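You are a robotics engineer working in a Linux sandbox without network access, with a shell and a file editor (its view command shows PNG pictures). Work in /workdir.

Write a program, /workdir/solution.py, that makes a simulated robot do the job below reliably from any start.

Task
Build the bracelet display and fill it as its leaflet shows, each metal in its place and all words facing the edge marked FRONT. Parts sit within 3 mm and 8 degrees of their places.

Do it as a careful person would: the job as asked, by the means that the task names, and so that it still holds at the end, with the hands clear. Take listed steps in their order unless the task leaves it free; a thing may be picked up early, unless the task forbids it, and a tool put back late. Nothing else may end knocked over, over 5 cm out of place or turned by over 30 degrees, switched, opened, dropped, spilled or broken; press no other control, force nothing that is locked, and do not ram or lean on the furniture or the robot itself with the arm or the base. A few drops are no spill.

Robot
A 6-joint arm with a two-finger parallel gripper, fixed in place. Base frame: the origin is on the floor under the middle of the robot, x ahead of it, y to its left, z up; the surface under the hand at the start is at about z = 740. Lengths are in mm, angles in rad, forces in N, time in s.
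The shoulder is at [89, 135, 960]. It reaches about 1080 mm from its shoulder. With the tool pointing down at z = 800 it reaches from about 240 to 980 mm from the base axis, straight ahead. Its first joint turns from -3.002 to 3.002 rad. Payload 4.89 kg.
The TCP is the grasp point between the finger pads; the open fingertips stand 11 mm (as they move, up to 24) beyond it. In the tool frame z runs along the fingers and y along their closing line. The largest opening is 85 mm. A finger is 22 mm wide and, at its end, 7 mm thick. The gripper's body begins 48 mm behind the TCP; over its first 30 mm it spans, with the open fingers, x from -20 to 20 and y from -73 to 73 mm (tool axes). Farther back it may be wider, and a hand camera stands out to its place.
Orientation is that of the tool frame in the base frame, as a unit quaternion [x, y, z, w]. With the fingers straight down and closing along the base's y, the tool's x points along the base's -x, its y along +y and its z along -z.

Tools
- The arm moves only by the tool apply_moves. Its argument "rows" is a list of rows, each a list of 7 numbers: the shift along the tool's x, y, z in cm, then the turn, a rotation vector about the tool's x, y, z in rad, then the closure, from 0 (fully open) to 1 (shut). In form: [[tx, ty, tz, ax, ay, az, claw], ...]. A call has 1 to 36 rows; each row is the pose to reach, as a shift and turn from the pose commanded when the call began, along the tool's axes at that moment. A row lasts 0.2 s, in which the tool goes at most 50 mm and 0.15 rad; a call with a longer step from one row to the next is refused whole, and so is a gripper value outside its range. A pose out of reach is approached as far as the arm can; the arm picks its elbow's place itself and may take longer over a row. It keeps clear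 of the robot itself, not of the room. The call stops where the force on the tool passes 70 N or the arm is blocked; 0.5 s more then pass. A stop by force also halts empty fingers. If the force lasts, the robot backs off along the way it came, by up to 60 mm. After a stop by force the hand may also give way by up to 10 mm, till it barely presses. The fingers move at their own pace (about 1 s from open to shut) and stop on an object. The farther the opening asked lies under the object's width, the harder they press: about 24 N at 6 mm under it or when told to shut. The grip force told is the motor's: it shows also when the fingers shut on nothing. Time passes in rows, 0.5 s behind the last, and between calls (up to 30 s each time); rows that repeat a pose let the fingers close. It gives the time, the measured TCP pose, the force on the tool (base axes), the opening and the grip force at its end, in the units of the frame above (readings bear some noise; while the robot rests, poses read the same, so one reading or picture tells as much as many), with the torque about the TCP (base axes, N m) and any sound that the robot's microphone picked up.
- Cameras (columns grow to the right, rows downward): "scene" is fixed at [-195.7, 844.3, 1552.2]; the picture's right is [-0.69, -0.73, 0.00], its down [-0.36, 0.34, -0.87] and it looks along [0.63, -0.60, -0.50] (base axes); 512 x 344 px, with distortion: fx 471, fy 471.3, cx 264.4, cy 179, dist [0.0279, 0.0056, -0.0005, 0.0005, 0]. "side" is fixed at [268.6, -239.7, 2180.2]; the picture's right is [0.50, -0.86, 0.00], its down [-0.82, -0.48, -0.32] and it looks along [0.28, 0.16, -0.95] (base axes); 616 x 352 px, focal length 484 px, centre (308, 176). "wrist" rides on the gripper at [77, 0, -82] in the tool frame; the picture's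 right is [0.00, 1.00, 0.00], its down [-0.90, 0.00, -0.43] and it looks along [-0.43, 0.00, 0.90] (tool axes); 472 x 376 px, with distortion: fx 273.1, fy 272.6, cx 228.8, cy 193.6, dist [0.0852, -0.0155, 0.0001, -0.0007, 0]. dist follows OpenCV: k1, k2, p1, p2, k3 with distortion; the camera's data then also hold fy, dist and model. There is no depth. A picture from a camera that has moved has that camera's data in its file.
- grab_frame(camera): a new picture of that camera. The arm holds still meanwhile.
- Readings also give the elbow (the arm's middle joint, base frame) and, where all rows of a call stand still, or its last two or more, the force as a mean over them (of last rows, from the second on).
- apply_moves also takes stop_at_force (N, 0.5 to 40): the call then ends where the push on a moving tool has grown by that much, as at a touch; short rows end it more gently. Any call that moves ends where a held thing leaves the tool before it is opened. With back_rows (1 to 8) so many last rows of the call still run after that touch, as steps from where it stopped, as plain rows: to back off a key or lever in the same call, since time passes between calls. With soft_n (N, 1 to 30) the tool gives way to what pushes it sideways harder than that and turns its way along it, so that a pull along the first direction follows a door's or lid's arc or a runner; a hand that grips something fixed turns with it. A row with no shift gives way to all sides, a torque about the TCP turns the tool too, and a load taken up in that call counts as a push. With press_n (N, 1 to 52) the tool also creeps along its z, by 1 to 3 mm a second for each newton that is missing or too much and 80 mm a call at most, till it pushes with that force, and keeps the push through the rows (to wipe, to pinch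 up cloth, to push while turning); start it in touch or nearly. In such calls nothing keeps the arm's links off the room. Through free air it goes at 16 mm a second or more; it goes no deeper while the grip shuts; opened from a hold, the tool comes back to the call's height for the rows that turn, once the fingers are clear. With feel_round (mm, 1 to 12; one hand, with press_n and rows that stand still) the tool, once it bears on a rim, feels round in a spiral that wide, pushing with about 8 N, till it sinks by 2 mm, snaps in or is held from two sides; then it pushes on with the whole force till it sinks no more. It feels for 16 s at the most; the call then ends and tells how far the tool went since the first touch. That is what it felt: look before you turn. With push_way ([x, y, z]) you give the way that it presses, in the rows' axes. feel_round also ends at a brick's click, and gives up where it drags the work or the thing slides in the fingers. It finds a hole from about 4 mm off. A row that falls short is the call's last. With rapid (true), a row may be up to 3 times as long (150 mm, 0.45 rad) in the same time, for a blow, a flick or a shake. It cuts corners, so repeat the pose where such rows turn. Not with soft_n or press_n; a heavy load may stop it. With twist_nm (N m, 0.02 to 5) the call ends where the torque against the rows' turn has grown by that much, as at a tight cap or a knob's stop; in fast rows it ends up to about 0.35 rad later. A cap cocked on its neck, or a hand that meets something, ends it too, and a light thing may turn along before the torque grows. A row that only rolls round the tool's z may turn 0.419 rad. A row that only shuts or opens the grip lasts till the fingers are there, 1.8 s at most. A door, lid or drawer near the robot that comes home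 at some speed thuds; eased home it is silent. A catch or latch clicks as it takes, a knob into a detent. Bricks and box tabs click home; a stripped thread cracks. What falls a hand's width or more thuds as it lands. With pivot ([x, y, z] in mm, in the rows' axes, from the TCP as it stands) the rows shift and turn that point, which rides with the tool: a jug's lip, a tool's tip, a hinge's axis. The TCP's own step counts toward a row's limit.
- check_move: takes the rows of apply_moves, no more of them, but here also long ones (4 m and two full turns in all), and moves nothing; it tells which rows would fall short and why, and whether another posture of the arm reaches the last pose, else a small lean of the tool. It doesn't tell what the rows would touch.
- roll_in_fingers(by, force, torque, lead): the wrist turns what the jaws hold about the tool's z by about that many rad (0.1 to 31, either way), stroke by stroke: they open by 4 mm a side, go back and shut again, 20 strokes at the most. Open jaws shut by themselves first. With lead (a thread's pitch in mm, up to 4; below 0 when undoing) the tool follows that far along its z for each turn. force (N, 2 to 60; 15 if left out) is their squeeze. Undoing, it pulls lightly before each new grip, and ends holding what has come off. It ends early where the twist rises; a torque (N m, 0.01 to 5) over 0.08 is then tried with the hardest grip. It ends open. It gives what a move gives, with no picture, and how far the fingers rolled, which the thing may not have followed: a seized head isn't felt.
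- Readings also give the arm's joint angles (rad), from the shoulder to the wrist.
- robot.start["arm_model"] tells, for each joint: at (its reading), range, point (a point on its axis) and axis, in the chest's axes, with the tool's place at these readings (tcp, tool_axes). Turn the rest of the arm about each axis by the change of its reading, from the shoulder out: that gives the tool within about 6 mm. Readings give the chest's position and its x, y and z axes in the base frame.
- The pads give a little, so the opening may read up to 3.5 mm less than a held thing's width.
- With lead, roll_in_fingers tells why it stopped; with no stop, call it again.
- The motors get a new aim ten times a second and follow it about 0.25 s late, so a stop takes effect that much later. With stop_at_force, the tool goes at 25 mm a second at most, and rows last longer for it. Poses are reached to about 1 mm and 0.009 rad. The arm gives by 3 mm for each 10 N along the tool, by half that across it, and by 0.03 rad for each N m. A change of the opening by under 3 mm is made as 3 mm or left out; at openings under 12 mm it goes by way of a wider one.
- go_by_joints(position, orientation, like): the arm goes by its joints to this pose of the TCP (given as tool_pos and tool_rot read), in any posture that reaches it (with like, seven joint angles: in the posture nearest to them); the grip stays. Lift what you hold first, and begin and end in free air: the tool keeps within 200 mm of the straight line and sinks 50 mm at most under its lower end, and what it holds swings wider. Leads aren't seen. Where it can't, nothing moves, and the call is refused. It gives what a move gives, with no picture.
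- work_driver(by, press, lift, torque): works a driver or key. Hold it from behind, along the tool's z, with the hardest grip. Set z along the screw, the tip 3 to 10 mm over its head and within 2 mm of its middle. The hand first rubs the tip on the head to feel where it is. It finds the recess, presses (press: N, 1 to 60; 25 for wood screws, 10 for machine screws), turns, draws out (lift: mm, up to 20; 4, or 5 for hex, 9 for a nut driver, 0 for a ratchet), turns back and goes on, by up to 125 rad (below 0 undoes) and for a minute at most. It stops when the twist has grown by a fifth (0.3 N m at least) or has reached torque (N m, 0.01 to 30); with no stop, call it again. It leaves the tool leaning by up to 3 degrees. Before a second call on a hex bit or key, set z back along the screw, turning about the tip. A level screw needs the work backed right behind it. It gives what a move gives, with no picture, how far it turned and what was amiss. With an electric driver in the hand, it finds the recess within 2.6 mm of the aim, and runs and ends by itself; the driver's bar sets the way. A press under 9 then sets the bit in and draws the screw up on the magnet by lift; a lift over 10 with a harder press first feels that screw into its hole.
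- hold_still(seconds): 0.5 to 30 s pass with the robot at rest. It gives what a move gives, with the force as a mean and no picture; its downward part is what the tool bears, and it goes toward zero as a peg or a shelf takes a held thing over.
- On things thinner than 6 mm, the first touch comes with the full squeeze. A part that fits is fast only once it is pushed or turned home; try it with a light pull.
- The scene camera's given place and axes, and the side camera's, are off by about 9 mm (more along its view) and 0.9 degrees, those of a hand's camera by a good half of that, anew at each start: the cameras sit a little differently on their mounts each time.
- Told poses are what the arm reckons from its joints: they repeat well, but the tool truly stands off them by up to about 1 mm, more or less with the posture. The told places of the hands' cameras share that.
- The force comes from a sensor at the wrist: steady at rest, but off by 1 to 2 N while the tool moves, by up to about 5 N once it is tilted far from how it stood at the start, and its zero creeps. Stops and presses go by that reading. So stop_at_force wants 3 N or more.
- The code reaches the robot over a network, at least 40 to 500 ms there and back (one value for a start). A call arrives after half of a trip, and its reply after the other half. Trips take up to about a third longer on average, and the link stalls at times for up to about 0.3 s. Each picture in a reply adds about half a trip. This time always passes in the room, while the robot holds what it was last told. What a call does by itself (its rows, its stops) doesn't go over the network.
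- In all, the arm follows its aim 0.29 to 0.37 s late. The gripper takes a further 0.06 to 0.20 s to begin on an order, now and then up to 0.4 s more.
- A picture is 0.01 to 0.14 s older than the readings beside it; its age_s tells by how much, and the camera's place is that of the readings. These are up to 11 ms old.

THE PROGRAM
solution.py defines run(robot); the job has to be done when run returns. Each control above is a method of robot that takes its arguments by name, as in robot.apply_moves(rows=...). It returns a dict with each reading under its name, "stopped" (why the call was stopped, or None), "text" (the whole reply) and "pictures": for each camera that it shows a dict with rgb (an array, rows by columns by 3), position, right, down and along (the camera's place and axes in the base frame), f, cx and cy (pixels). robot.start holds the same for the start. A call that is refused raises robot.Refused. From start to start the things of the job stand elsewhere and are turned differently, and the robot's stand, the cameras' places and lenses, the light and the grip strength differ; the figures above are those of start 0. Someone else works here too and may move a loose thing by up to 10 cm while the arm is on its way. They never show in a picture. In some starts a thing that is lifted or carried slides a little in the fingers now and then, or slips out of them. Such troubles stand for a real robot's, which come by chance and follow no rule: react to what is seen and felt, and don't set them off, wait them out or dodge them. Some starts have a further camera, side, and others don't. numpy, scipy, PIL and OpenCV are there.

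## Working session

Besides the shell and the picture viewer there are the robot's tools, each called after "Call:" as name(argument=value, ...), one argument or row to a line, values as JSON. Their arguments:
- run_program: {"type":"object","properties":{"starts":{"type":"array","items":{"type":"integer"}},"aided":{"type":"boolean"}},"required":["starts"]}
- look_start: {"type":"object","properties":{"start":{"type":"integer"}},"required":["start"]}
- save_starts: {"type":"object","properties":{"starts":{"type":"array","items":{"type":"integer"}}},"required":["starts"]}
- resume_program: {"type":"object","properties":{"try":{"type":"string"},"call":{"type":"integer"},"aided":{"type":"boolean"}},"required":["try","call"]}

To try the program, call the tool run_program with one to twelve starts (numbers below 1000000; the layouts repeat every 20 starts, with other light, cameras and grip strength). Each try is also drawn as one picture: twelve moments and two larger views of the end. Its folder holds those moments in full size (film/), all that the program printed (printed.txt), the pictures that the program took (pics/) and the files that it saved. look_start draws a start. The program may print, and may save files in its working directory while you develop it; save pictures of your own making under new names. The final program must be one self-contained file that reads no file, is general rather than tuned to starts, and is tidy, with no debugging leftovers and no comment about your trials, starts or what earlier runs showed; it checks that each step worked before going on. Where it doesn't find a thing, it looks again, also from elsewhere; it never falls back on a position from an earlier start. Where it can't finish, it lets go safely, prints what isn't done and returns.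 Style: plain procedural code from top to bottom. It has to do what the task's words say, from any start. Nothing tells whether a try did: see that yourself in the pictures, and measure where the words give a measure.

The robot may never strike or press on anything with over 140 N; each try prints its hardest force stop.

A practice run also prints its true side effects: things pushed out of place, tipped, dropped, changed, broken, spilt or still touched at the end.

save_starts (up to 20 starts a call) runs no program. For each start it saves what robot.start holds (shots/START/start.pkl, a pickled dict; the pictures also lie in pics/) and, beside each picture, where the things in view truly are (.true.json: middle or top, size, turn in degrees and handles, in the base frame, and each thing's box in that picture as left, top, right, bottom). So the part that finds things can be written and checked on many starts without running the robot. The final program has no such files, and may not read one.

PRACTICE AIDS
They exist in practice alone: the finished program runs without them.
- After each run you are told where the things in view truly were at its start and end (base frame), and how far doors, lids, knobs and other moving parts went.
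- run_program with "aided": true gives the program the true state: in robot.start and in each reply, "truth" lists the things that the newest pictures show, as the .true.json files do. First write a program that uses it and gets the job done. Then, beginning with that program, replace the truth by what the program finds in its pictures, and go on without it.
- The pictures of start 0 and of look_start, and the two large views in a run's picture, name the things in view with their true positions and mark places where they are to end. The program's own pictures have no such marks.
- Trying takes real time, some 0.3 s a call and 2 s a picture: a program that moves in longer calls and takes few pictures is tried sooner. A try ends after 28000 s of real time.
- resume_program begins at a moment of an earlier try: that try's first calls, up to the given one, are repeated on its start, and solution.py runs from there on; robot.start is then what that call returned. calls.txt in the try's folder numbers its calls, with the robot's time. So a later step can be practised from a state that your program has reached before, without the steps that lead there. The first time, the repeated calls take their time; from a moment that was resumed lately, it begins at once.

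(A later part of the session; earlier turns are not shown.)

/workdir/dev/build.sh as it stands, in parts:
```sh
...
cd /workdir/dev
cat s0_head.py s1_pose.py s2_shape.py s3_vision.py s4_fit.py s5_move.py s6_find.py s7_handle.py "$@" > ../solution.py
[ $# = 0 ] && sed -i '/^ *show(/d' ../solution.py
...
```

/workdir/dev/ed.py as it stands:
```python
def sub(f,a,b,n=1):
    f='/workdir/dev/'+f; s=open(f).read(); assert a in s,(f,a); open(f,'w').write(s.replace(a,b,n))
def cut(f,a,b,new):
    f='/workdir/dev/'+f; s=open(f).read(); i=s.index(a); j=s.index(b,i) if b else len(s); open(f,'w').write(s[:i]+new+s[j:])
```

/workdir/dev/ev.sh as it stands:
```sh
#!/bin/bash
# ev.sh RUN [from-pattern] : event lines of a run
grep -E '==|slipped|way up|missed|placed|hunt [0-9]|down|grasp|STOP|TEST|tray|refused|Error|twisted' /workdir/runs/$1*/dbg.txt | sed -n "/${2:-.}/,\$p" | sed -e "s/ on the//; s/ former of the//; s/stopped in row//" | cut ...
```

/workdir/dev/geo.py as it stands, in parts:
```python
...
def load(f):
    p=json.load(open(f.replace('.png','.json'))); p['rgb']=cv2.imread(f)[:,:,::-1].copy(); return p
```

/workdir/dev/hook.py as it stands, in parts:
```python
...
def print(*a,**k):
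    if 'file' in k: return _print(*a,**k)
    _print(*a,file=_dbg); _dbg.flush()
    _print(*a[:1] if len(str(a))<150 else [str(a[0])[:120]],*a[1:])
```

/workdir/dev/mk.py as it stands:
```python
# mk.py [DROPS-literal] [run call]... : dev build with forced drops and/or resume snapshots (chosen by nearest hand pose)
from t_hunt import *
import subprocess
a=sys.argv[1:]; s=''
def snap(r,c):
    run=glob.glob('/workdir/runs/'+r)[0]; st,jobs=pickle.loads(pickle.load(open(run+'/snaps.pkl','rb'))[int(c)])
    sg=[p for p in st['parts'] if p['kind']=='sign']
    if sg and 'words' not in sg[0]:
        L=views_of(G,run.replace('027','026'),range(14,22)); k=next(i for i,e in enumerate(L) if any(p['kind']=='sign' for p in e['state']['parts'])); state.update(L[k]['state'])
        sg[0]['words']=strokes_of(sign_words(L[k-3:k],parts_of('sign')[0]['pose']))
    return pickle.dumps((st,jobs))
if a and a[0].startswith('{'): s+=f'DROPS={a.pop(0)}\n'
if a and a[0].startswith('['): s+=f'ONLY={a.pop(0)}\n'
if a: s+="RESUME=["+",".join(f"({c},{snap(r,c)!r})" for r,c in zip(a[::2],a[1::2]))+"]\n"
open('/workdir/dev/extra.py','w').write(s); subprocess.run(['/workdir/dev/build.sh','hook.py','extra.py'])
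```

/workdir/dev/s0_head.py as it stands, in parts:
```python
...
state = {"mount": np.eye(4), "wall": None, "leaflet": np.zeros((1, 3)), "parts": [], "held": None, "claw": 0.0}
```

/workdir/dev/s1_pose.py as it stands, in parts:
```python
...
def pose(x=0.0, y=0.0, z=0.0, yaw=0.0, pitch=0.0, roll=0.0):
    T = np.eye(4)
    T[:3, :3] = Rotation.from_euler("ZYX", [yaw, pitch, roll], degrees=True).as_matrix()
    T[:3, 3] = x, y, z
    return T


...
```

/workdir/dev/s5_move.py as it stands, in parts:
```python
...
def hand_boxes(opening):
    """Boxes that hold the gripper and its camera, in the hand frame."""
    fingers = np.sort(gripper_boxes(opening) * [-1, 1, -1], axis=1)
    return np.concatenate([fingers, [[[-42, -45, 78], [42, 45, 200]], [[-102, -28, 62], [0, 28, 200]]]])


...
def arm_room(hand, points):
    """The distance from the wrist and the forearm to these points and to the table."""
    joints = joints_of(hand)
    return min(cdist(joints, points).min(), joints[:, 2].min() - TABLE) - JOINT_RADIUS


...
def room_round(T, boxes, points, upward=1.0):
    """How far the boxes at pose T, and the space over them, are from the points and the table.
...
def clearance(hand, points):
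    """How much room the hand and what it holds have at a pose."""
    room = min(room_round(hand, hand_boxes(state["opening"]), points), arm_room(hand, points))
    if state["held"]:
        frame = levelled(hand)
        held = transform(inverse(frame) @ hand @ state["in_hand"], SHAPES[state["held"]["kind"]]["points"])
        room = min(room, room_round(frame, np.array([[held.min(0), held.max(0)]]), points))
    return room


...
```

Call:
resume_program(
  try="030_start12",
  call=301,
  aided=true,
)

```text
start 12: the program ran to its end; ended at 1237 s after 352 calls; force stops 0; side effects: none; picture: runs/034_start12/film.png
truly, at the start (base frame, mm): display plinth middle [522.0, 420.0, 749.0], turned -35.0 degrees; stepped side middle [338.0, 734.0, 815.0], turned 54.0 degrees; cuff former middle [707.0, 304.0, 761.0], turned -45.0 degrees; aluminium wide cuff middle [607.0, 203.0, 755.0], turned -45.0 degrees; stepped side middle [362.0, 768.0, 815.0], turned 54.0 degrees; cuff former middle [771.0, 240.0, 761.0], turned -45.0 degrees; brass wide cuff middle [490.0, 190.0, 747.0], turned 72.0 degrees; cuff former middle [747.0, 13.0, 759.0], turned -151.0 degrees; cuff former middle [915.0, 255.0, 759.0], turned 9.0 degrees; display step middle [273.0, 643.0, 766.0], turned -36.0 degrees; cuff former middle [757.0, 353.0, 761.0], turned -45.0 degrees; copper wide cuff middle [783.0, 126.0, 755.0], turned -45.0 degrees; display step middle [226.0, 578.0, 766.0], turned -36.0 degrees; cuff former middle [882.0, 145.0, 759.0], turned -12.0 degrees; aluminium wide cuff middle [656.0, 253.0, 755.0], turned -45.0 degrees; brass wide cuff middle [720.0, 189.0, 755.0], turned -45.0 degrees
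truly, at the end (base frame, mm): display plinth middle [522.0, 420.0, 749.0], turned -36.0 degrees; stepped side middle [430.0, 486.0, 809.0], turned -35.0 degrees; cuff former middle [707.0, 304.0, 761.0], turned -45.0 degrees; aluminium wide cuff middle [607.0, 203.0, 755.0], turned -45.0 degrees; stepped side middle [613.0, 355.0, 809.0], turned -36.0 degrees; cuff former middle [771.0, 240.0, 761.0], turned -45.0 degrees; brass wide cuff middle [490.0, 190.0, 747.0], turned 72.0 degrees; cuff former middle [747.0, 13.0, 759.0], turned -151.0 degrees; cuff former middle [915.0, 255.0, 759.0], turned 9.0 degrees; display step middle [535.0, 438.0, 828.0], turned 144.0 degrees; cuff former middle [757.0, 353.0, 761.0], turned -45.0 degrees; copper wide cuff middle [783.0, 126.0, 755.0], turned -45.0 degrees; display step middle [488.0, 373.0, 792.0], turned 144.0 degrees; cuff former middle [882.0, 145.0, 759.0], turned -12.0 degrees; aluminium wide cuff middle [656.0, 253.0, 755.0], turned -45.0 degrees; brass wide cuff middle [720.0, 189.0, 755.0], turned -45.0 degrees
left []
cpu 457
```

```bash
cd /workdir/dev; for s in 032 033 034; do echo "--- $s"; N=60 ./ev.sh $s | grep -v tray | head -28; done
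```

```text
--- 032
[7] hunt 0.31 467.8 581.0 747.0 | -24.3 2.6 18.3
[7]   way up 18 -0.01 -0.08 -0.09 -0.08
[23] == sign 467.8 581.0 747.0 | -24.3 2.6 18.3
[25]   way up 18 -0.01 -0.35 -0.09 -0.37
[29]   way up 19 -0.01 -0.08 -0.09 -0.08
[29]   grasp merit -1.1 room 9.2 w 4 -45.0 0.0 38.4 | 0.0 0.0 0.0
[33]   down 0 0 True slide -0.0 d 0.4 0.1 -0.4 | 0.2 -0.0 0.1
[37]   way up 0 0.56 -0.37 0.03 -0.34
[37]   placed True d 0.1 1.0 -0.1 | 0.2 0.0 0.0
--- 033
[7] hunt 0.63 527.4 509.4 747.0 | -131.3 -2.9 84.9
[7]   way up 95 -0.04 -0.25 -0.08 0.03
[11] == sign 494.4 538.6 750.9 | -131.3 -2.9 -95.1
[25] hunt 0.63 471.8 448.7 746.9 | -131.3 2.0 90.7
[25]   way up 89 -0.05 0.47 -0.09 1.94
[29] == sign 438.6 477.9 746.3 | -131.3 2.0 -89.3
[35]   way up 89 0.46 -0.09 0.07 -0.05
[35]   grasp merit -4.1 room 5.9 w 44 -70.0 -20.7 22.1 | 180.0 0.0 -90.0
[39]   down 0 0 True slide -0.0 d -0.0 -0.6 1.9 | 0.1 -0.0 -0.0
[43] == sign 360.5 534.3 761.5 | 144.9 -0.1 -91.3
[49]   way up 90 0.39 -0.09 -0.05 -0.09
[49]   grasp merit -10.5 room 6.6 w 44 47.8 -12.8 22.1 | -135.0 0.0 -90.0
[53]   down 0 0 True slide 0.1 d -0.5 0.2 1.6 | 0.0 0.1 0.2
[57] == sign 384.7 609.8 863.6 | -124.9 -61.5 -90.6
[63]   way up 90 -0.00 -0.09 -0.09 -0.09
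[63]   grasp merit -10.6 room 16.5 w 4 3.8 0.0 36.8 | 0.0 45.0 0.0
[68] == sign 376.3 599.3 862.4 | -125.5 -61.7 -90.5
[74]   way up 90 -0.00 -0.09 -0.09 -0.09
[74]   grasp merit -10.6 room 16.5 w 4 3.8 0.0 36.8 | 0.0 45.0 0.0
[79] == sign 368.8 587.1 864.0 | -124.7 -61.6 -91.5
[85]   way up 91 -0.00 -0.09 -0.09 -0.09
[85]   grasp merit -10.7 room 16.5 w 4 3.8 0.0 36.8 | 0.0 45.0 0.0
[90] == sign 361.7 576.7 864.3 | -125.1 -61.6 -91.5
[96]   way up 91 -0.00 -0.09 -0.09 -0.09
[96]   grasp merit -10.7 room 16.5 w 4 3.8 0.0 36.8 | 0.0 45.0 0.0
[97]   missed: opening 0.0 for 4.0, None d -0.1 -0.0 -0.0 | -0.2 -0.2 0.0
[109] hunt 0.38 563.0 764.1 766.0 | 51.7 10.2 97.2
[109]   way up 97 -0.06 -0.92 -0.09 -1.14
--- 034
[7] hunt 0.76 334.5 694.6 766.6 | 142.4 -0.0 90.3
[7]   way up 90 -0.09 2.22 -0.04 0.45
[11] == sign 334.5 694.6 766.6 | -37.6 0.0 -90.3
[17]   way up 89 0.41 -0.09 0.03 -0.05
[17]   grasp merit 2.9 room 9.5 w 44 0.0 -20.7 22.1 | 0.0 0.0 90.0
[21]   down 0 0 True slide 0.0 d -0.5 -0.1 2.7 | -0.1 0.0 0.1
[25] == sign 258.6 629.0 760.9 | 144.2 0.2 -89.3
[31]   way up 90 0.98 -0.09 0.13 -0.09
[31]   grasp merit -13.3 room 6.2 w 44 -14.3 -11.0 22.1 | 127.5 0.0 -90.0
[35]   down 0 0 True slide 0.5 d 12.7 1.0 9.5 | -0.2 0.1 -0.0
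[36]   down 1.2 0 True slide 0.5 d 13.5 0.1 9.1 | -0.1 -0.6 -0.1
[37]   down -1.2 0 True slide 0.5 d 1.1 -0.4 3.1 | 0.2 -0.3 0.2
[41] == sign 312.4 736.6 859.8 | 54.1 61.5 90.3
[47]   way up 90 -0.00 -0.09 -0.09 -0.09
[47]   grasp merit -10.5 room 16.5 w 4 -3.8 0.0 36.8 | 180.0 45.0 0.0
[51]   down 0 0 True slide -0.0 d -5.4 0.3 5.6 | -0.3 0.3 -0.0
[52]   down 1.2 0 True slide 0.0 d -4.7 -0.1 6.0 | -0.2 0.3 0.0
[53]   down -1.2 0 True slide 0.0 d -5.8 -0.4 3.8 | -0.1 -0.1 -0.2
[57] == sign 308.9 695.5 751.9 | -35.8 -0.0 -0.0
[59]   way up 0 0.51 -0.37 0.07 -0.41
[63]   way up 0 -0.00 -0.09 -0.09 -0.09
[63]   grasp merit 5.0 room 22.4 w 4 0.0 0.0 38.4 | 0.0 0.0 0.0
[67]   down 0 0 True slide -0.0 d 0.0 0.2 -0.5 | -0.1 0.1 -0.1
[71]   way up 0 0.57 -0.38 0.07 -0.37
[71]   placed True d -0.1 0.5 -0.0 | -0.0 -0.0 0.0
```

```bash
cd /workdir/dev; grep -A14 -n 'look 63$' ../runs/033_start17/trace.txt | cut -c1-170; grep -E '^\[(6[3-9])\]' ../runs/033_start17/dbg.txt
```

```text
254:549 look 63
255-550 grip<pick<turn_over<place_part 1  1142.3 [366.4, 512.7, 976.8] [0.1, -0.7, 1.2] 17.9 1.3  
256-551 move<travel<view_from<pick 1  1143.4 [366.2, 512.6, 976.3] [-0.7, -1.5, -0.3] 17.6 0.1  
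257-552 travel<view_from<pick<turn_over 4  1145.2 [441.5, 538.9, 977.0] [-1.6, -1.8, 0.8] 17.6 0.1  
258-553 move<travel<view_from<pick 4  1146.9 [441.2, 538.1, 911.4] [-0.6, -1.5, 1.0] 17.6 0.0  
259-554 look 64
260-555 grip<work_on<work_on<build 1  1149.5 [441.1, 538.2, 911.6] [-0.4, -1.2, 1.1] 84.8 0.0  
261-556 move<travel<view_from<views_round 2  1151.0 [440.6, 538.0, 933.7] [-0.9, -1.7, 0.7] 84.8 0.1  
262-557 travel<view_from<views_round<views_near 30  1158.0 [401.3, 521.4, 1113.7] [0.0, -0.4, 0.0] 84.8 0.0  
263-558 move<travel<view_from<views_round 1  1159.1 [400.4, 521.8, 1113.6] [0.2, -0.9, 0.1] 84.8 0.0  
264-559 look 65
265-560 move<travel<view_from<views_round 1  1160.7 [400.4, 521.8, 1113.6] [0.4, -0.8, -0.1] 84.8 0.0  
266-561 travel<view_from<views_round<views_near 6  1162.9 [274.8, 548.3, 1114.5] [0.0, -1.4, 1.0] 84.8 0.0  
267-562 move<travel<view_from<views_round 1  1164.0 [276.3, 549.7, 1109.0] [-0.2, -0.5, 0.4] 84.8 0.1  
268-563 look 66
[63]   refit sign 0.65 d 0.7 0.5 0.2 | -0.4 -0.0 0.4
[63]   way up 90 -0.00 -0.09 -0.09 -0.09
[63]   grasp merit -10.6 room 16.5 w 4 3.8 0.0 36.8 | 0.0 45.0 0.0
[68]   refit sign 0.59 d 4.6 11.9 -1.0 | 0.2 0.3 -0.8
[68]   tray 0.43 385.6 573.7 739.0 | -35.5 0.0 0.0
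[68]   metals br[ 0.55 -1.48] br[ 0.55 -1.45] co[ 1.08 -0.75] al[-0.05  0.01] co[ 0.98 -0.67] al[ 0.01 -0.01]
[68] snap 567
[68] == sign 376.3 599.3 862.4 | -125.5 -61.7 -90.5
```

```bash
cd /workdir/dev; export OMP_NUM_THREADS=1 OPENBLAS_NUM_THREADS=1; python3 - <<'E'
from ed import *
sub('s5_move.py','''    """How much room the hand and what it holds have at a pose."""
    room = min(room_round(hand, hand_boxes(state["opening"]), points), arm_room(hand, points))
''','''    """How much room the hand, the space between its fingers, and what it holds have at a pose."""
    boxes = hand_boxes(state["opening"])
    boxes[:, :, 1] = np.abs(boxes[:, :, 1]).max(1, keepdims=True) * [-1, 1]
    room = min(room_round(hand, boxes, points), arm_room(hand, points))
''')
E
python3 mk.py; cat rep.py
```

```text
2028 ../solution.py
# rep.py runs : short report of the debug logs
import sys,glob,re
for run in sum((sorted(glob.glob('/workdir/runs/'+r),key=lambda x:(x[:17],int(x.split('start')[1].split('_')[0]))) for r in sys.argv[1:]),[]):
    L=open(run+'/dbg.txt').read().splitlines(); o=[]; job=''; seen={}; F={}
    for l in L:
        t=l.split('] ',1)[-1].strip(); i=l.split(']')[0][1:] if l.startswith('[') else ''
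        n=[float(x) for x in re.findall(r'-?\d+\.\d+',t)]
        if t.startswith('=='):
            job=re.sub(r' -?\d.*','',t[3:]).replace(' of the','').replace(' on the','').replace(' step','').replace(' former',' f'); seen[job]=seen.get(job,0)+1
        elif t.startswith(('missed','hunt','The ','placed False','STOP','TEST','truth','A move')) and 'built' not in t: o.append(f'{i} {job}: {t[:130]}')
        elif t.startswith('down') and (abs(n[-4])>2.5 or 'False' in t): o.append(f'{i} {job}: {t[:80]}')
        elif t.startswith('hold') and (max(map(abs,n[-6:-3]))>2 or max(map(abs,n[-3:]))>4.5 or n[0]<.2): o.append(f'{i} {job}: {t}')
        elif t.startswith('final') and 'False' in t: o.append(f'{i} {t}')
        elif t.startswith('display') and (n[0]<.28 or max(map(abs,n[1:3]))>2): o.append(f'{i} {job}: {t}')
        if t.startswith('placed True'): F[job]=n
        if t.startswith('final') and 'True' in t: F[t.split('True')[0]]=n
    F=list(F.values())
    print(run[14:],L[-2][:40],L[-1],'| max mm %.1f deg %.1f'%(max([sum(x*x for x in f[:3])**.5 for f in F]+[0]),max([max(map(abs,f[3:])) for f in F]+[0])),'| retries',{k:v for k,v in seen.items() if v>1})
    for x in o[:int(__import__('os').environ.get('N',14))]: print('    ',x)
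```

Call:
run_program(
  starts=[37,38,39,40,45,49],
)

```text
start 37: the program ran to its end; ended at 1749 s after 1006 calls; force stops 0; side effects: none; picture: runs/035_start37/film.png
truly, at the start (base frame, mm): display plinth middle [537.0, 334.0, 749.0], turned -138.0 degrees; stepped side middle [435.0, 643.0, 815.0], turned 55.0 degrees; cuff former middle [743.0, 269.0, 761.0], turned -45.0 degrees; aluminium wide cuff middle [559.0, 72.0, 747.0], turned -24.0 degrees; stepped side middle [459.0, 677.0, 815.0], turned 55.0 degrees; cuff former middle [806.0, 205.0, 761.0], turned -45.0 degrees; brass wide cuff middle [621.0, 185.0, 755.0], turned 37.0 degrees; cuff former middle [907.0, 98.0, 758.0], turned -3.0 degrees; cuff former middle [951.0, 169.0, 761.0], turned -113.0 degrees; display step middle [371.0, 551.0, 766.0], turned -35.0 degrees; cuff former middle [778.0, 339.0, 761.0], turned 112.0 degrees; copper wide cuff middle [810.0, 50.0, 755.0], turned 76.0 degrees; display step middle [325.0, 485.0, 766.0], turned -35.0 degrees; cuff former middle [856.0, 254.0, 761.0], turned -45.0 degrees; aluminium wide cuff middle [692.0, 218.0, 755.0], turned -45.0 degrees; brass wide cuff middle [755.0, 154.0, 755.0], turned -45.0 degrees
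truly, at the end (base frame, mm): display plinth middle [537.0, 333.0, 749.0], turned -138.0 degrees; stepped side middle [453.0, 258.0, 809.0], turned -138.0 degrees; cuff former middle [602.0, 362.0, 842.0], turned -138.0 degrees; aluminium wide cuff middle [549.0, 424.0, 800.0], turned -140.0 degrees; stepped side middle [621.0, 409.0, 809.0], turned -138.0 degrees; cuff former middle [498.0, 376.0, 806.0], turned -138.0 degrees; brass wide cuff middle [500.0, 273.0, 836.0], turned -137.0 degrees; cuff former middle [501.0, 271.0, 842.0], turned 42.0 degrees; cuff former middle [448.0, 331.0, 806.0], turned -138.0 degrees; display step middle [552.0, 317.0, 828.0], turned -138.0 degrees; cuff former middle [549.0, 422.0, 806.0], turned 41.0 degrees; copper wide cuff middle [446.0, 332.0, 800.0], turned -136.0 degrees; display step middle [498.0, 376.0, 792.0], turned -138.0 degrees; cuff former middle [552.0, 317.0, 842.0], turned -138.0 degrees; aluminium wide cuff middle [550.0, 319.0, 836.0], turned -137.0 degrees; brass wide cuff middle [497.0, 378.0, 800.0], turned -138.0 degrees
The display is built and filled.
cpu 176

start 38: the program ran to its end; ended at 2941 s after 1354 calls; force stops 0; side effects: none; picture: runs/035_start38/film.png
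truly, at the start (base frame, mm): display plinth middle [512.0, -488.0, 749.0], turned 122.0 degrees; stepped side middle [803.0, -346.0, 815.0], turned -51.0 degrees; cuff former middle [410.0, -672.0, 761.0], turned -135.0 degrees; aluminium wide cuff middle [305.0, -553.0, 755.0], turned 27.0 degrees; stepped side middle [829.0, -378.0, 815.0], turned -51.0 degrees; cuff former middle [347.0, -735.0, 761.0], turned -135.0 degrees; brass wide cuff middle [162.0, -573.0, 747.0], turned -87.0 degrees; cuff former middle [283.0, -799.0, 761.0], turned -135.0 degrees; cuff former middle [333.0, -848.0, 761.0], turned -135.0 degrees; display step middle [732.0, -259.0, 766.0], turned -141.0 degrees; cuff former middle [460.0, -721.0, 761.0], turned -135.0 degrees; copper wide cuff middle [164.0, -708.0, 755.0], turned -82.0 degrees; display step middle [682.0, -197.0, 766.0], turned -141.0 degrees; cuff former middle [399.0, -809.0, 761.0], turned -101.0 degrees; aluminium wide cuff middle [359.0, -621.0, 755.0], turned -135.0 degrees; brass wide cuff middle [296.0, -684.0, 755.0], turned -135.0 degrees
truly, at the end (base frame, mm): display plinth middle [512.0, -488.0, 749.0], turned 122.0 degrees; stepped side middle [452.0, -392.0, 809.0], turned 122.0 degrees; cuff former middle [457.0, -442.0, 842.0], turned 122.0 degrees; aluminium wide cuff middle [600.0, -513.0, 800.0], turned 122.0 degrees; stepped side middle [572.0, -583.0, 809.0], turned 122.0 degrees; cuff former middle [561.0, -456.0, 806.0], turned 122.0 degrees; brass wide cuff middle [563.0, -455.0, 800.0], turned 122.0 degrees; cuff former middle [494.0, -500.0, 842.0], turned 123.0 degrees; cuff former middle [525.0, -399.0, 806.0], turned 122.0 degrees; display step middle [494.0, -500.0, 828.0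], turned 122.0 degrees; cuff former middle [598.0, -514.0, 806.0], turned 122.0 degrees; copper wide cuff middle [526.0, -399.0, 800.0], turned 124.0 degrees; display step middle [561.0, -457.0, 792.0], turned 122.0 degrees; cuff former middle [530.0, -557.0, 842.0], turned 122.0 degrees; aluminium wide cuff middle [496.0, -499.0, 836.0], turned 123.0 degrees; brass wide cuff middle [459.0, -441.0, 836.0], turned 122.0 degrees
Not done: copper cuff on the left former of the upper step; sign
cpu 2082

start 39: the program ran to its end; ended at 1666 s after 996 calls; force stops 0; side effects: none; picture: runs/035_start39/film.png
truly, at the start (base frame, mm): display plinth middle [392.0, 523.0, 749.0], turned -39.0 degrees; stepped side middle [263.0, 820.0, 815.0], turned 46.0 degrees; cuff former middle [592.0, 431.0, 761.0], turned -10.0 degrees; aluminium wide cuff middle [373.0, 278.0, 747.0], turned -109.0 degrees; stepped side middle [293.0, 850.0, 815.0], turned 46.0 degrees; cuff former middle [665.0, 346.0, 761.0], turned -45.0 degrees; brass wide cuff middle [535.0, 106.0, 747.0], turned -16.0 degrees; cuff former middle [728.0, 283.0, 761.0], turned -45.0 degrees; cuff former middle [804.0, 305.0, 761.0], turned 170.0 degrees; display step middle [186.0, 739.0, 766.0], turned -44.0 degrees; cuff former middle [632.0, 516.0, 759.0], turned 45.0 degrees; copper wide cuff middle [644.0, 165.0, 755.0], turned 54.0 degrees; display step middle [130.0, 681.0, 766.0], turned -44.0 degrees; cuff former middle [714.0, 396.0, 761.0], turned -45.0 degrees; aluminium wide cuff middle [550.0, 359.0, 755.0], turned -45.0 degrees; brass wide cuff middle [614.0, 295.0, 755.0], turned -45.0 degrees
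truly, at the end (base frame, mm): display plinth middle [392.0, 523.0, 749.0], turned -39.0 degrees; stepped side middle [480.0, 451.0, 809.0], turned -39.0 degrees; cuff former middle [356.0, 479.0, 806.0], turned -40.0 degrees; aluminium wide cuff middle [303.0, 521.0, 800.0], turned -40.0 degrees; stepped side middle [305.0, 594.0, 809.0], turned -39.0 degrees; cuff former middle [408.0, 435.0, 806.0], turned 141.0 degrees; brass wide cuff middle [355.0, 477.0, 800.0], turned -39.0 degrees; cuff former middle [355.0, 583.0, 842.0], turned -39.0 degrees; cuff former middle [407.0, 541.0, 842.0], turned -39.0 degrees; display step middle [407.0, 541.0, 828.0], turned 141.0 degrees; cuff former middle [460.0, 497.0, 842.0], turned -40.0 degrees; copper wide cuff middle [353.0, 583.0, 836.0], turned -41.0 degrees; display step middle [356.0, 479.0, 792.0], turned 140.0 degrees; cuff former middle [304.0, 522.0, 806.0], turned -40.0 degrees; aluminium wide cuff middle [405.0, 540.0, 836.0], turned -39.0 degrees; brass wide cuff middle [458.0, 496.0, 836.0], turned -40.0 degrees
The display is built and filled.
cpu 200

start 40: the program ran to its end; ended at 2032 s after 1146 calls; force stops 0; side effects: none; picture: runs/035_start40/film.png
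truly, at the start (base frame, mm): display plinth middle [667.0, -17.0, 749.0], turned -169.0 degrees; stepped side middle [758.0, 305.0, 815.0], turned -8.0 degrees; cuff former middle [715.0, -235.0, 761.0], turned -90.0 degrees; aluminium wide cuff middle [573.0, -235.0, 755.0], turned -90.0 degrees; stepped side middle [799.0, 299.0, 815.0], turned -8.0 degrees; cuff former middle [715.0, -325.0, 761.0], turned -90.0 degrees; brass wide cuff middle [563.0, -359.0, 755.0], turned -123.0 degrees; cuff former middle [720.0, -432.0, 761.0], turned 9.0 degrees; cuff former middle [813.0, -447.0, 761.0], turned -25.0 degrees; display step middle [647.0, 319.0, 766.0], turned -98.0 degrees; cuff former middle [785.0, -235.0, 761.0], turned -90.0 degrees; copper wide cuff middle [643.0, -415.0, 755.0], turned -90.0 degrees; display step middle [567.0, 330.0, 766.0], turned -98.0 degrees; cuff former middle [785.0, -325.0, 761.0], turned -90.0 degrees; aluminium wide cuff middle [643.0, -235.0, 755.0], turned -90.0 degrees; brass wide cuff middle [643.0, -325.0, 755.0], turned -90.0 degrees
truly, at the end (base frame, mm): display plinth middle [667.0, -17.0, 749.0], turned -169.0 degrees; stepped side middle [778.0, 3.0, 809.0], turned -169.0 degrees; cuff former middle [722.0, 51.0, 806.0], turned -170.0 degrees; aluminium wide cuff middle [722.0, 52.0, 800.0], turned -168.0 degrees; stepped side middle [555.0, -38.0, 809.0], turned -169.0 degrees; cuff former middle [737.0, -28.0, 842.0], turned -170.0 degrees; brass wide cuff middle [655.0, 41.0, 800.0], turned -170.0 degrees; cuff former middle [655.0, 39.0, 806.0], turned 10.0 degrees; cuff former middle [588.0, 27.0, 806.0], turned 11.0 degrees; display step middle [670.0, -40.0, 828.0], turned -170.0 degrees; cuff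 former middle [603.0, -53.0, 842.0], turned -169.0 degrees; copper wide cuff middle [737.0, -27.0, 836.0], turned -172.0 degrees; display step middle [655.0, 39.0, 792.0], turned -170.0 degrees; cuff former middle [670.0, -40.0, 842.0], turned -170.0 degrees; aluminium wide cuff middle [670.0, -37.0, 836.0], turned -169.0 degrees; brass wide cuff middle [603.0, -50.0, 836.0], turned -169.0 degrees
The display is built and filled.
cpu 206

start 45: the program ran to its end; ended at 1759 s after 983 calls; force stops 0; side effects: none; picture: runs/035_start45/film.png
truly, at the start (base frame, mm): display plinth middle [481.0, 475.0, 749.0], turned -43.0 degrees; stepped side middle [372.0, 776.0, 815.0], turned 45.0 degrees; cuff former middle [692.0, 400.0, 761.0], turned -168.0 degrees; aluminium wide cuff middle [575.0, 242.0, 753.0], turned -118.0 degrees; stepped side middle [402.0, 806.0, 815.0], turned 45.0 degrees; cuff former middle [771.0, 311.0, 761.0], turned -45.0 degrees; brass wide cuff middle [634.0, 172.0, 752.0], turned 74.0 degrees; cuff former middle [843.0, 236.0, 761.0], turned -39.0 degrees; cuff former middle [884.0, 297.0, 761.0], turned -45.0 degrees; display step middle [294.0, 696.0, 766.0], turned -45.0 degrees; cuff former middle [760.0, 447.0, 761.0], turned 27.0 degrees; copper wide cuff middle [783.0, 196.0, 755.0], turned -45.0 degrees; display step middle [237.0, 640.0, 766.0], turned -45.0 degrees; cuff former middle [820.0, 360.0, 761.0], turned -45.0 degrees; aluminium wide cuff middle [656.0, 324.0, 755.0], turned -45.0 degrees; brass wide cuff middle [720.0, 260.0, 755.0], turned -45.0 degrees
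truly, at the end (base frame, mm): display plinth middle [481.0, 475.0, 749.0], turned -43.0 degrees; stepped side middle [564.0, 398.0, 809.0], turned -43.0 degrees; cuff former middle [498.0, 491.0, 842.0], turned 137.0 degrees; aluminium wide cuff middle [497.0, 489.0, 836.0], turned -41.0 degrees; stepped side middle [399.0, 552.0, 809.0], turned -43.0 degrees; cuff former middle [493.0, 386.0, 806.0], turned 138.0 degrees; brass wide cuff middle [545.0, 443.0, 836.0], turned -41.0 degrees; cuff former middle [394.0, 479.0, 806.0], turned 137.0 degrees; cuff former middle [443.0, 432.0, 806.0], turned 137.0 degrees; display step middle [497.0, 491.0, 828.0], turned 137.0 degrees; cuff former middle [547.0, 444.0, 842.0], turned -42.0 degrees; copper wide cuff middle [447.0, 535.0, 836.0], turned -43.0 degrees; display step middle [443.0, 433.0, 792.0], turned 137.0 degrees; cuff former middle [448.0, 537.0, 842.0], turned 137.0 degrees; aluminium wide cuff middle [392.0, 478.0, 800.0], turned -43.0 degrees; brass wide cuff middle [442.0, 431.0, 800.0], turned -43.0 degrees
The display is built and filled.
cpu 185

start 49: the program ran to its end; ended at 2030 s after 1135 calls; force stops 0; side effects: none; picture: runs/035_start49/film.png
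truly, at the start (base frame, mm): display plinth middle [522.0, 498.0, 749.0], turned -52.0 degrees; stepped side middle [354.0, 796.0, 815.0], turned 53.0 degrees; cuff former middle [707.0, 375.0, 761.0], turned -45.0 degrees; aluminium wide cuff middle [583.0, 145.0, 747.0], turned -103.0 degrees; stepped side middle [380.0, 829.0, 815.0], turned 53.0 degrees; cuff former middle [771.0, 311.0, 761.0], turned -45.0 degrees; brass wide cuff middle [670.0, 211.0, 755.0], turned -45.0 degrees; cuff former middle [849.0, 232.0, 761.0], turned -112.0 degrees; cuff former middle [943.0, 305.0, 758.0], turned 132.0 degrees; display step middle [286.0, 707.0, 766.0], turned -37.0 degrees; cuff former middle [757.0, 424.0, 761.0], turned -45.0 degrees; copper wide cuff middle [783.0, 196.0, 755.0], turned -45.0 degrees; display step middle [238.0, 643.0, 766.0], turned -37.0 degrees; cuff former middle [855.0, 354.0, 761.0], turned -105.0 degrees; aluminium wide cuff middle [656.0, 324.0, 755.0], turned -45.0 degrees; brass wide cuff middle [720.0, 260.0, 755.0], turned -45.0 degrees
truly, at the end (base frame, mm): display plinth middle [522.0, 498.0, 749.0], turned -52.0 degrees; stepped side middle [592.0, 409.0, 809.0], turned -52.0 degrees; cuff former middle [540.0, 512.0, 842.0], turned 128.0 degrees; aluminium wide cuff middle [434.0, 515.0, 800.0], turned -52.0 degrees; stepped side middle [453.0, 587.0, 809.0], turned -52.0 degrees; cuff former middle [519.0, 410.0, 806.0], turned 128.0 degrees; brass wide cuff middle [580.0, 457.0, 836.0], turned -53.0 degrees; cuff former middle [477.0, 463.0, 806.0], turned 128.0 degrees; cuff former middle [582.0, 458.0, 842.0], turned -53.0 degrees; display step middle [541.0, 512.0, 828.0], turned 128.0 degrees; cuff former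 middle [499.0, 565.0, 842.0], turned -55.0 degrees; copper wide cuff middle [497.0, 565.0, 836.0], turned -56.0 degrees; display step middle [477.0, 463.0, 792.0], turned 128.0 degrees; cuff former middle [436.0, 516.0, 806.0], turned -53.0 degrees; aluminium wide cuff middle [539.0, 510.0, 836.0], turned -52.0 degrees; brass wide cuff middle [476.0, 462.0, 800.0], turned -51.0 degrees
The step slipped out of the fingers.
The cuff slipped out of the fingers.
The display is built and filled.
cpu 453
```

```bash
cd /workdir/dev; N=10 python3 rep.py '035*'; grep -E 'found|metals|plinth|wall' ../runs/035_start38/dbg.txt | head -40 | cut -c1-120
```

```text
035_start37 The display is built and filled. cpu 176 | max mm 1.2 deg 2.7 | retries {}
035_start38 Not done: copper cuff on the left former cpu 2082 | max mm 1.8 deg 2.0 | retries {'right f upper': 2, 'aluminium cuff middle f upper': 9, 'copper cuff left f upper': 12}
     26 right side: down 0 0 True slide 0.0 d -0.5 0.6 11.6 | -0.1 -0.2 -0.3
     37 left side: down 0 0 True slide -0.0 d 0.2 -0.2 10.8 | -0.1 -0.1 -0.0
     38 left side: down 0 0 True slide -0.0 d 0.2 -0.0 10.6 | 0.5 -0.1 0.1
     125 right f upper: missed: opening 3.5 for 40.2, None d 0.1 0.1 -0.2 | -0.4 0.0 -0.2
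     236 copper cuff right f lower: down 0 0 True slide 0.0 d -0.2 -0.7 10.0 | 0.3 0.0 -0.2
035_start39 The display is built and filled. cpu 200 | max mm 1.4 deg 2.5 | retries {}
     55 lower: hold 0.39 53.8 -0.3 -0.5 -3.3 | 0.1 -0.0 0.0
     56 lower: hold 0.42 53.8 -0.3 -0.2 -9.5 | -0.1 -0.0 -0.0
     99 right f lower: hold 0.54 40.2 0.3 -0.0 -3.4 | 0.7 0.0 -0.2
     100 right f lower: hold 0.45 40.2 0.1 -0.0 -3.3 | 0.7 0.0 -0.1
035_start40 The display is built and filled. cpu 206 | max mm 2.8 deg 4.4 | retries {'aluminium cuff left f lower': 2, 'aluminium cuff middle f upper': 2}
     26 right side: down 0 0 True slide -0.0 d -0.1 0.5 13.0 | 0.0 0.6 0.1
     27 right side: down 0 0 True slide -0.0 d 0.2 0.0 12.0 | 0.0 -0.1 -0.1
     128 right f upper: down 0 0 True slide -0.0 d -0.7 0.2 8.2 | -0.0 -0.1 0.2
     140 aluminium cuff left f lower: down 0 0 True slide 0.0 d -0.1 -0.5 10.5 | 0.1 -0.1 0.2
     142 aluminium cuff left f lower: placed False d 2.1 1.3 1.2 | 0.4 -1.3 0.0
     160 aluminium cuff middle f upper: down 0 0 True slide 0.0 d 0.3 0.3 10.1 | 0.1 -0.4 -0.2
     162 aluminium cuff middle f upper: placed False d 2.2 1.2 1.0 | 0.4 -0.3 -1.0
     171 aluminium cuff middle f upper: placed False d 1.8 1.5 0.4 | 0.9 -0.0 -0.0
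     226 copper cuff left f upper: down 0 0 True slide 0.0 d -0.5 -0.2 10.8 | 0.2 -0.2 0.4
035_start45 The display is built and filled. cpu 185 | max mm 1.5 deg 2.6 | retries {}
035_start49 The display is built and filled. cpu 453 | max mm 1.1 deg 4.2 | retries {'upper': 2, 'copper cuff left f upper': 2}
     26 right side: hold 0.51 9.9 0.0 -0.1 -11.5 | -0.2 -0.0 0.0
     46 lower: hold 0.43 53.9 0.1 -0.3 -4.3 | -0.0 -0.0 0.0
     47 lower: hold 0.42 53.9 0.2 0.1 -4.6 | -0.2 -0.0 -0.0
     55 upper: STOP creep<lift<pick<place_part stopped in row 7: the held thing left the tool; the commanded pose is
      upper: The step slipped out of the fingers.
     59 upper: hunt wide 0.55 286.6 706.1 758.1 | 142.5 0.0 0.0
     63 upper: hunt 0.53 286.9 706.2 757.6 | 142.4 -0.5 -3.0
     206 copper cuff left f upper: STOP move<travel<carry<carry stopped in row 10: the held thing left the tool; the commanded pose is
      copper cuff left f upper: The cuff slipped out of the fingers.
     210 copper cuff left f upper: display 0.11 d 0.1 1.9 0.0 | -0.0 -0.0 -0.0
[6] plinth 0.77 512.5 -487.8 740.0 | 122.1 0.0 -0.0
[8] wall 0.77 leaflet 1.54 80.0 -848.3 740.0 | -45.1 0.0 0.0
[15] found board 0.58 322.4 -710.1 739.8 | 45.1 -0.0 0.0
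[15] found former 0.84 460.3 -721.0 748.0 | 45.3 0.0 -0.0
[15] found former 0.82 347.2 -735.1 747.9 | 45.1 -0.0 -0.0
[15] found former 0.82 333.1 -848.1 747.9 | 44.7 -0.0 -0.0
[15] found former 0.82 399.6 -808.6 747.9 | 78.4 -0.0 0.0
[15] found former 0.82 283.6 -798.7 747.8 | 44.9 -0.0 0.0
[15] found former 0.56 213.9 -477.3 747.6 | 5.6 -4.4 2.1
[15] found cuff 0.77 164.3 -573.3 740.1 | -86.8 0.0 0.0
[15] found cuff 0.57 304.4 -550.6 748.0 | 28.5 -0.3 -0.9
[15] found cuff 0.56 297.7 -685.6 748.1 | -135.2 0.0 -0.0
[15] found cuff 0.51 361.4 -622.0 748.2 | -134.9 0.0 -0.0
[15] found cuff 0.33 165.7 -709.0 748.0 | -79.9 -0.0 -0.0
[15] found cuff 0.30 733.9 -859.4 747.4 | 75.8 -0.4 4.8
[15]   metals br[ 0.39 -0.93] al[-0.02 -0.07] br[ 0.51 -1.15] co[ 0.02 -0.03] co[ 1.01 -0.52] al[-0.08 -0.01]
[18] found side 0.69 803.0 -345.5 763.8 | -51.0 -0.0 0.0
[18] found side 0.58 829.5 -378.1 763.9 | -51.0 -0.0 0.0
[18] found step 0.62 732.3 -258.4 758.1 | 39.0 -0.0 -0.0
[18] found step 0.53 682.1 -196.2 758.0 | 39.0 -0.0 -0.0
[18] found sign 0.71 773.2 -309.1 750.8 | 39.0 -0.1 0.6
[18]   metals br[ 0.39 -0.93] al[-0.02 -0.07] br[ 0.51 -1.15] co[ 0.02 -0.03] co[ 1.01 -0.52] al[-0.08 -0.01]
[129] found former 0.61 412.8 -672.6 746.9 | 61.6 -5.1 -2.2
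[129]   metals br[ 0.41 -0.97] al[-0.03 -0.03] br[ 0.52 -1.23] co[-0. -0.] co[ 1.04 -0.57] al[-0.08 -0.01]
[156] found cuff 0.42 835.2 -1013.4 740.0 | -30.0 -0.0 -0.0
[156]   metals br[ 0.41 -0.97] al[-0.02 -0.05] br[ 0.52 -1.23] co[-0. -0.] co[ 1.04 -0.57] al[-0.01  0.05]
[161]   metals br[ 0.41 -0.97] al[-0.02 -0.05] br[ 0.52 -1.23] co[-0. -0.] co[ 1.04 -0.57] al[-0.01  0.06]
[166]   metals br[ 0.41 -0.97] al[-0.02 -0.05] br[ 0.52 -1.23] co[-0. -0.] co[ 1.04 -0.57] al[0.   0.03]
[171]   metals br[ 0.41 -0.97] al[-0.02 -0.05] br[ 0.52 -1.23] co[-0. -0.] co[ 1.04 -0.57] al[0.   0.02]
[176]   metals br[ 0.41 -0.97] al[-0.02 -0.05] br[ 0.52 -1.23] co[-0. -0.] co[ 1.04 -0.57] al[0.   0.02]
[181]   metals br[ 0.41 -0.97] al[-0.02 -0.05] br[ 0.52 -1.23] co[-0. -0.] co[ 1.04 -0.57] al[0.   0.02]
[186]   metals br[ 0.41 -0.97] al[-0.02 -0.05] br[ 0.52 -1.23] co[-0. -0.] co[ 1.04 -0.57] al[0.   0.01]
[191]   metals br[ 0.41 -0.97] al[-0.02 -0.05] br[ 0.52 -1.23] al[-0. -0.] co[ 1.04 -0.57] co[0.01 0.01]
[243]   metals br[ 0.4  -0.94] al[-0.02 -0.05] br[ 0.52 -1.18] al[ 0.01 -0.01] co[ 1.04 -0.55] co[0.01 0.  ]
[248]   metals br[ 0.4  -0.94] al[-0.02 -0.05] br[ 0.52 -1.18] al[ 0.01 -0.01] co[ 1.04 -0.55] co[ 0. -0.]
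[253]   metals br[ 0.4  -0.94] al[-0.02 -0.05] br[ 0.52 -1.18] al[ 0.01 -0.01] co[ 1.04 -0.55] co[ 0.01 -0.  ]
[258]   metals br[ 0.4  -0.94] al[-0.02 -0.05] br[ 0.52 -1.18] al[ 0.01 -0.01] co[ 1.04 -0.55] co[ 0.01 -0.  ]
[263]   metals br[ 0.4  -0.94] al[-0.02 -0.05] br[ 0.52 -1.18] al[ 0.01 -0.01] co[ 1.04 -0.55] co[ 0.01 -0.  ]
[268]   metals br[ 0.4  -0.94] al[-0.02 -0.05] br[ 0.52 -1.18] al[ 0.01 -0.01] co[ 1.04 -0.55] co[ 0.01 -0.  ]
[273]   metals br[ 0.4  -0.94] al[-0.02 -0.05] br[ 0.52 -1.18] al[ 0.01 -0.01] co[ 1.04 -0.55] co[ 0.01 -0.  ]
```

```bash
cd /workdir/dev; export OMP_NUM_THREADS=1 OPENBLAS_NUM_THREADS=1; python3 ov.py 035_start38 10:16,11:16,12:16,13:16,14:16,15:16 1 3; grep -E '^\[(12[0-9]|15[0-9]|16[0-6])\]' ../runs/035_start38/dbg.txt | grep -v -E 'metals|refit former 0.[78]' | cut -c1-110 | head -50; python3 - <<'E'
from t_hunt import *
import json
t=json.load(open(glob.glob('/workdir/shots/18/pics/*scene*.true.json')[0])); t=t.get('things',t) if isinstance(t,dict) else t
print([(x['name'][:9],x['centre']) for x in t if 'copper' in x['name'] or not any(k in x['name'] for k in ('cuff','step','plinth'))])
E
```

```text
[120]   display 0.74 d 0.1 0.1 -0.0 | -0.0 0.0 0.0
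[120]   refit former 0.68 d 0.0 -0.0 -0.1 | -0.0 0.0 0.0
[120]   way up 0 0.76 0.74
[120]   placed True d -0.2 0.6 -0.2 | 0.7 -0.0 -0.0
[120] snap 590
[120] == right former of the upper step 214.3 -476.8 748.3 | 5.7 -6.1 3.9
[122]   display 0.72 d 0.1 0.2 0.2 | 0.0 0.0 -0.0
[124]   refit former 0.46 d -3.3 -1.8 -10.1 | -10.4 12.7 -11.9
[124]   grasp merit 3.2 room 7.5 w 40 0.0 0.0 31.7 | 0.0 0.0 0.0
[125]   refit former 0.40 d -0.4 -0.4 0.0 | 1.2 1.2 -1.1
[125]   missed: opening 3.5 for 40.2, None d 0.1 0.1 -0.2 | -0.4 0.0 -0.2
[129]   refit board 0.73 d -0.4 -0.9 -0.0 | -0.0 -0.0 0.0
[129]   refit former 0.09 d -1.1 -1.0 1.8 | 1.5 -9.1 7.6
[129] found former 0.61 412.8 -672.6 746.9 | 61.6 -5.1 -2.2
[129]   refit cuff 0.67 d 0.1 -0.1 -0.1 | 0.2 0.0 -0.0
[129]   refit cuff 0.44 d -0.1 -0.4 -0.0 | -0.4 -0.0 0.0
[129]   refit cuff 0.52 d 0.3 0.4 -0.1 | -1.1 0.0 -0.0
[129]   refit cuff 0.38 d 0.4 0.3 -0.2 | -1.3 -0.0 0.0
[129]   refit cuff 0.51 d 0.2 -0.1 -0.1 | -0.7 0.0 0.0
[129] snap 627
[129] == right former of the upper step 410.7 -671.6 747.9 | 45.0 -0.0 -0.0
[151]   display 0.62 d -0.0 -0.0 -0.1 | -0.0 -0.0 0.0
[151]   refit cuff 0.61 d -0.0 0.0 0.2 | -0.0 -0.0 -0.0
[151]   placed True d 0.1 -0.3 0.3 | 0.4 -0.0 -0.0
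[151] snap 736
[151] == aluminium cuff on the middle former of the upper step 729.6 -857.5 750.2 | 75.4 -1.1 5.9
[156]   refit cuff 0.09 d 0.3 0.2 -10.3 | -1.5 1.0 -6.0
[156]   refit cuff 0.41 d 0.1 -0.2 -0.0 | 0.1 -0.0 -0.0
[156] found cuff 0.42 835.2 -1013.4 740.0 | -30.0 -0.0 -0.0
[156] snap 755
[156] == aluminium cuff on the middle former of the upper step 835.2 -1013.5 740.0 | -29.9 -0.0 -0.0
[161]   refit cuff 0.40 d -13.5 -2.1 -0.0 | 4.6 0.0 0.0
[161] snap 774
[161] == aluminium cuff on the middle former of the upper step 822.4 -1008.7 740.0 | -25.3 0.0 0.0
[166]   refit cuff 0.33 d -0.2 -1.3 8.0 | -2.0 -0.0 -0.0
[166] snap 795
[166] == aluminium cuff on the middle former of the upper step 821.7 -1009.8 748.0 | -27.3 -0.0 -0.0
[('copper wi', [164.0, -708.0, 755.0])]
```

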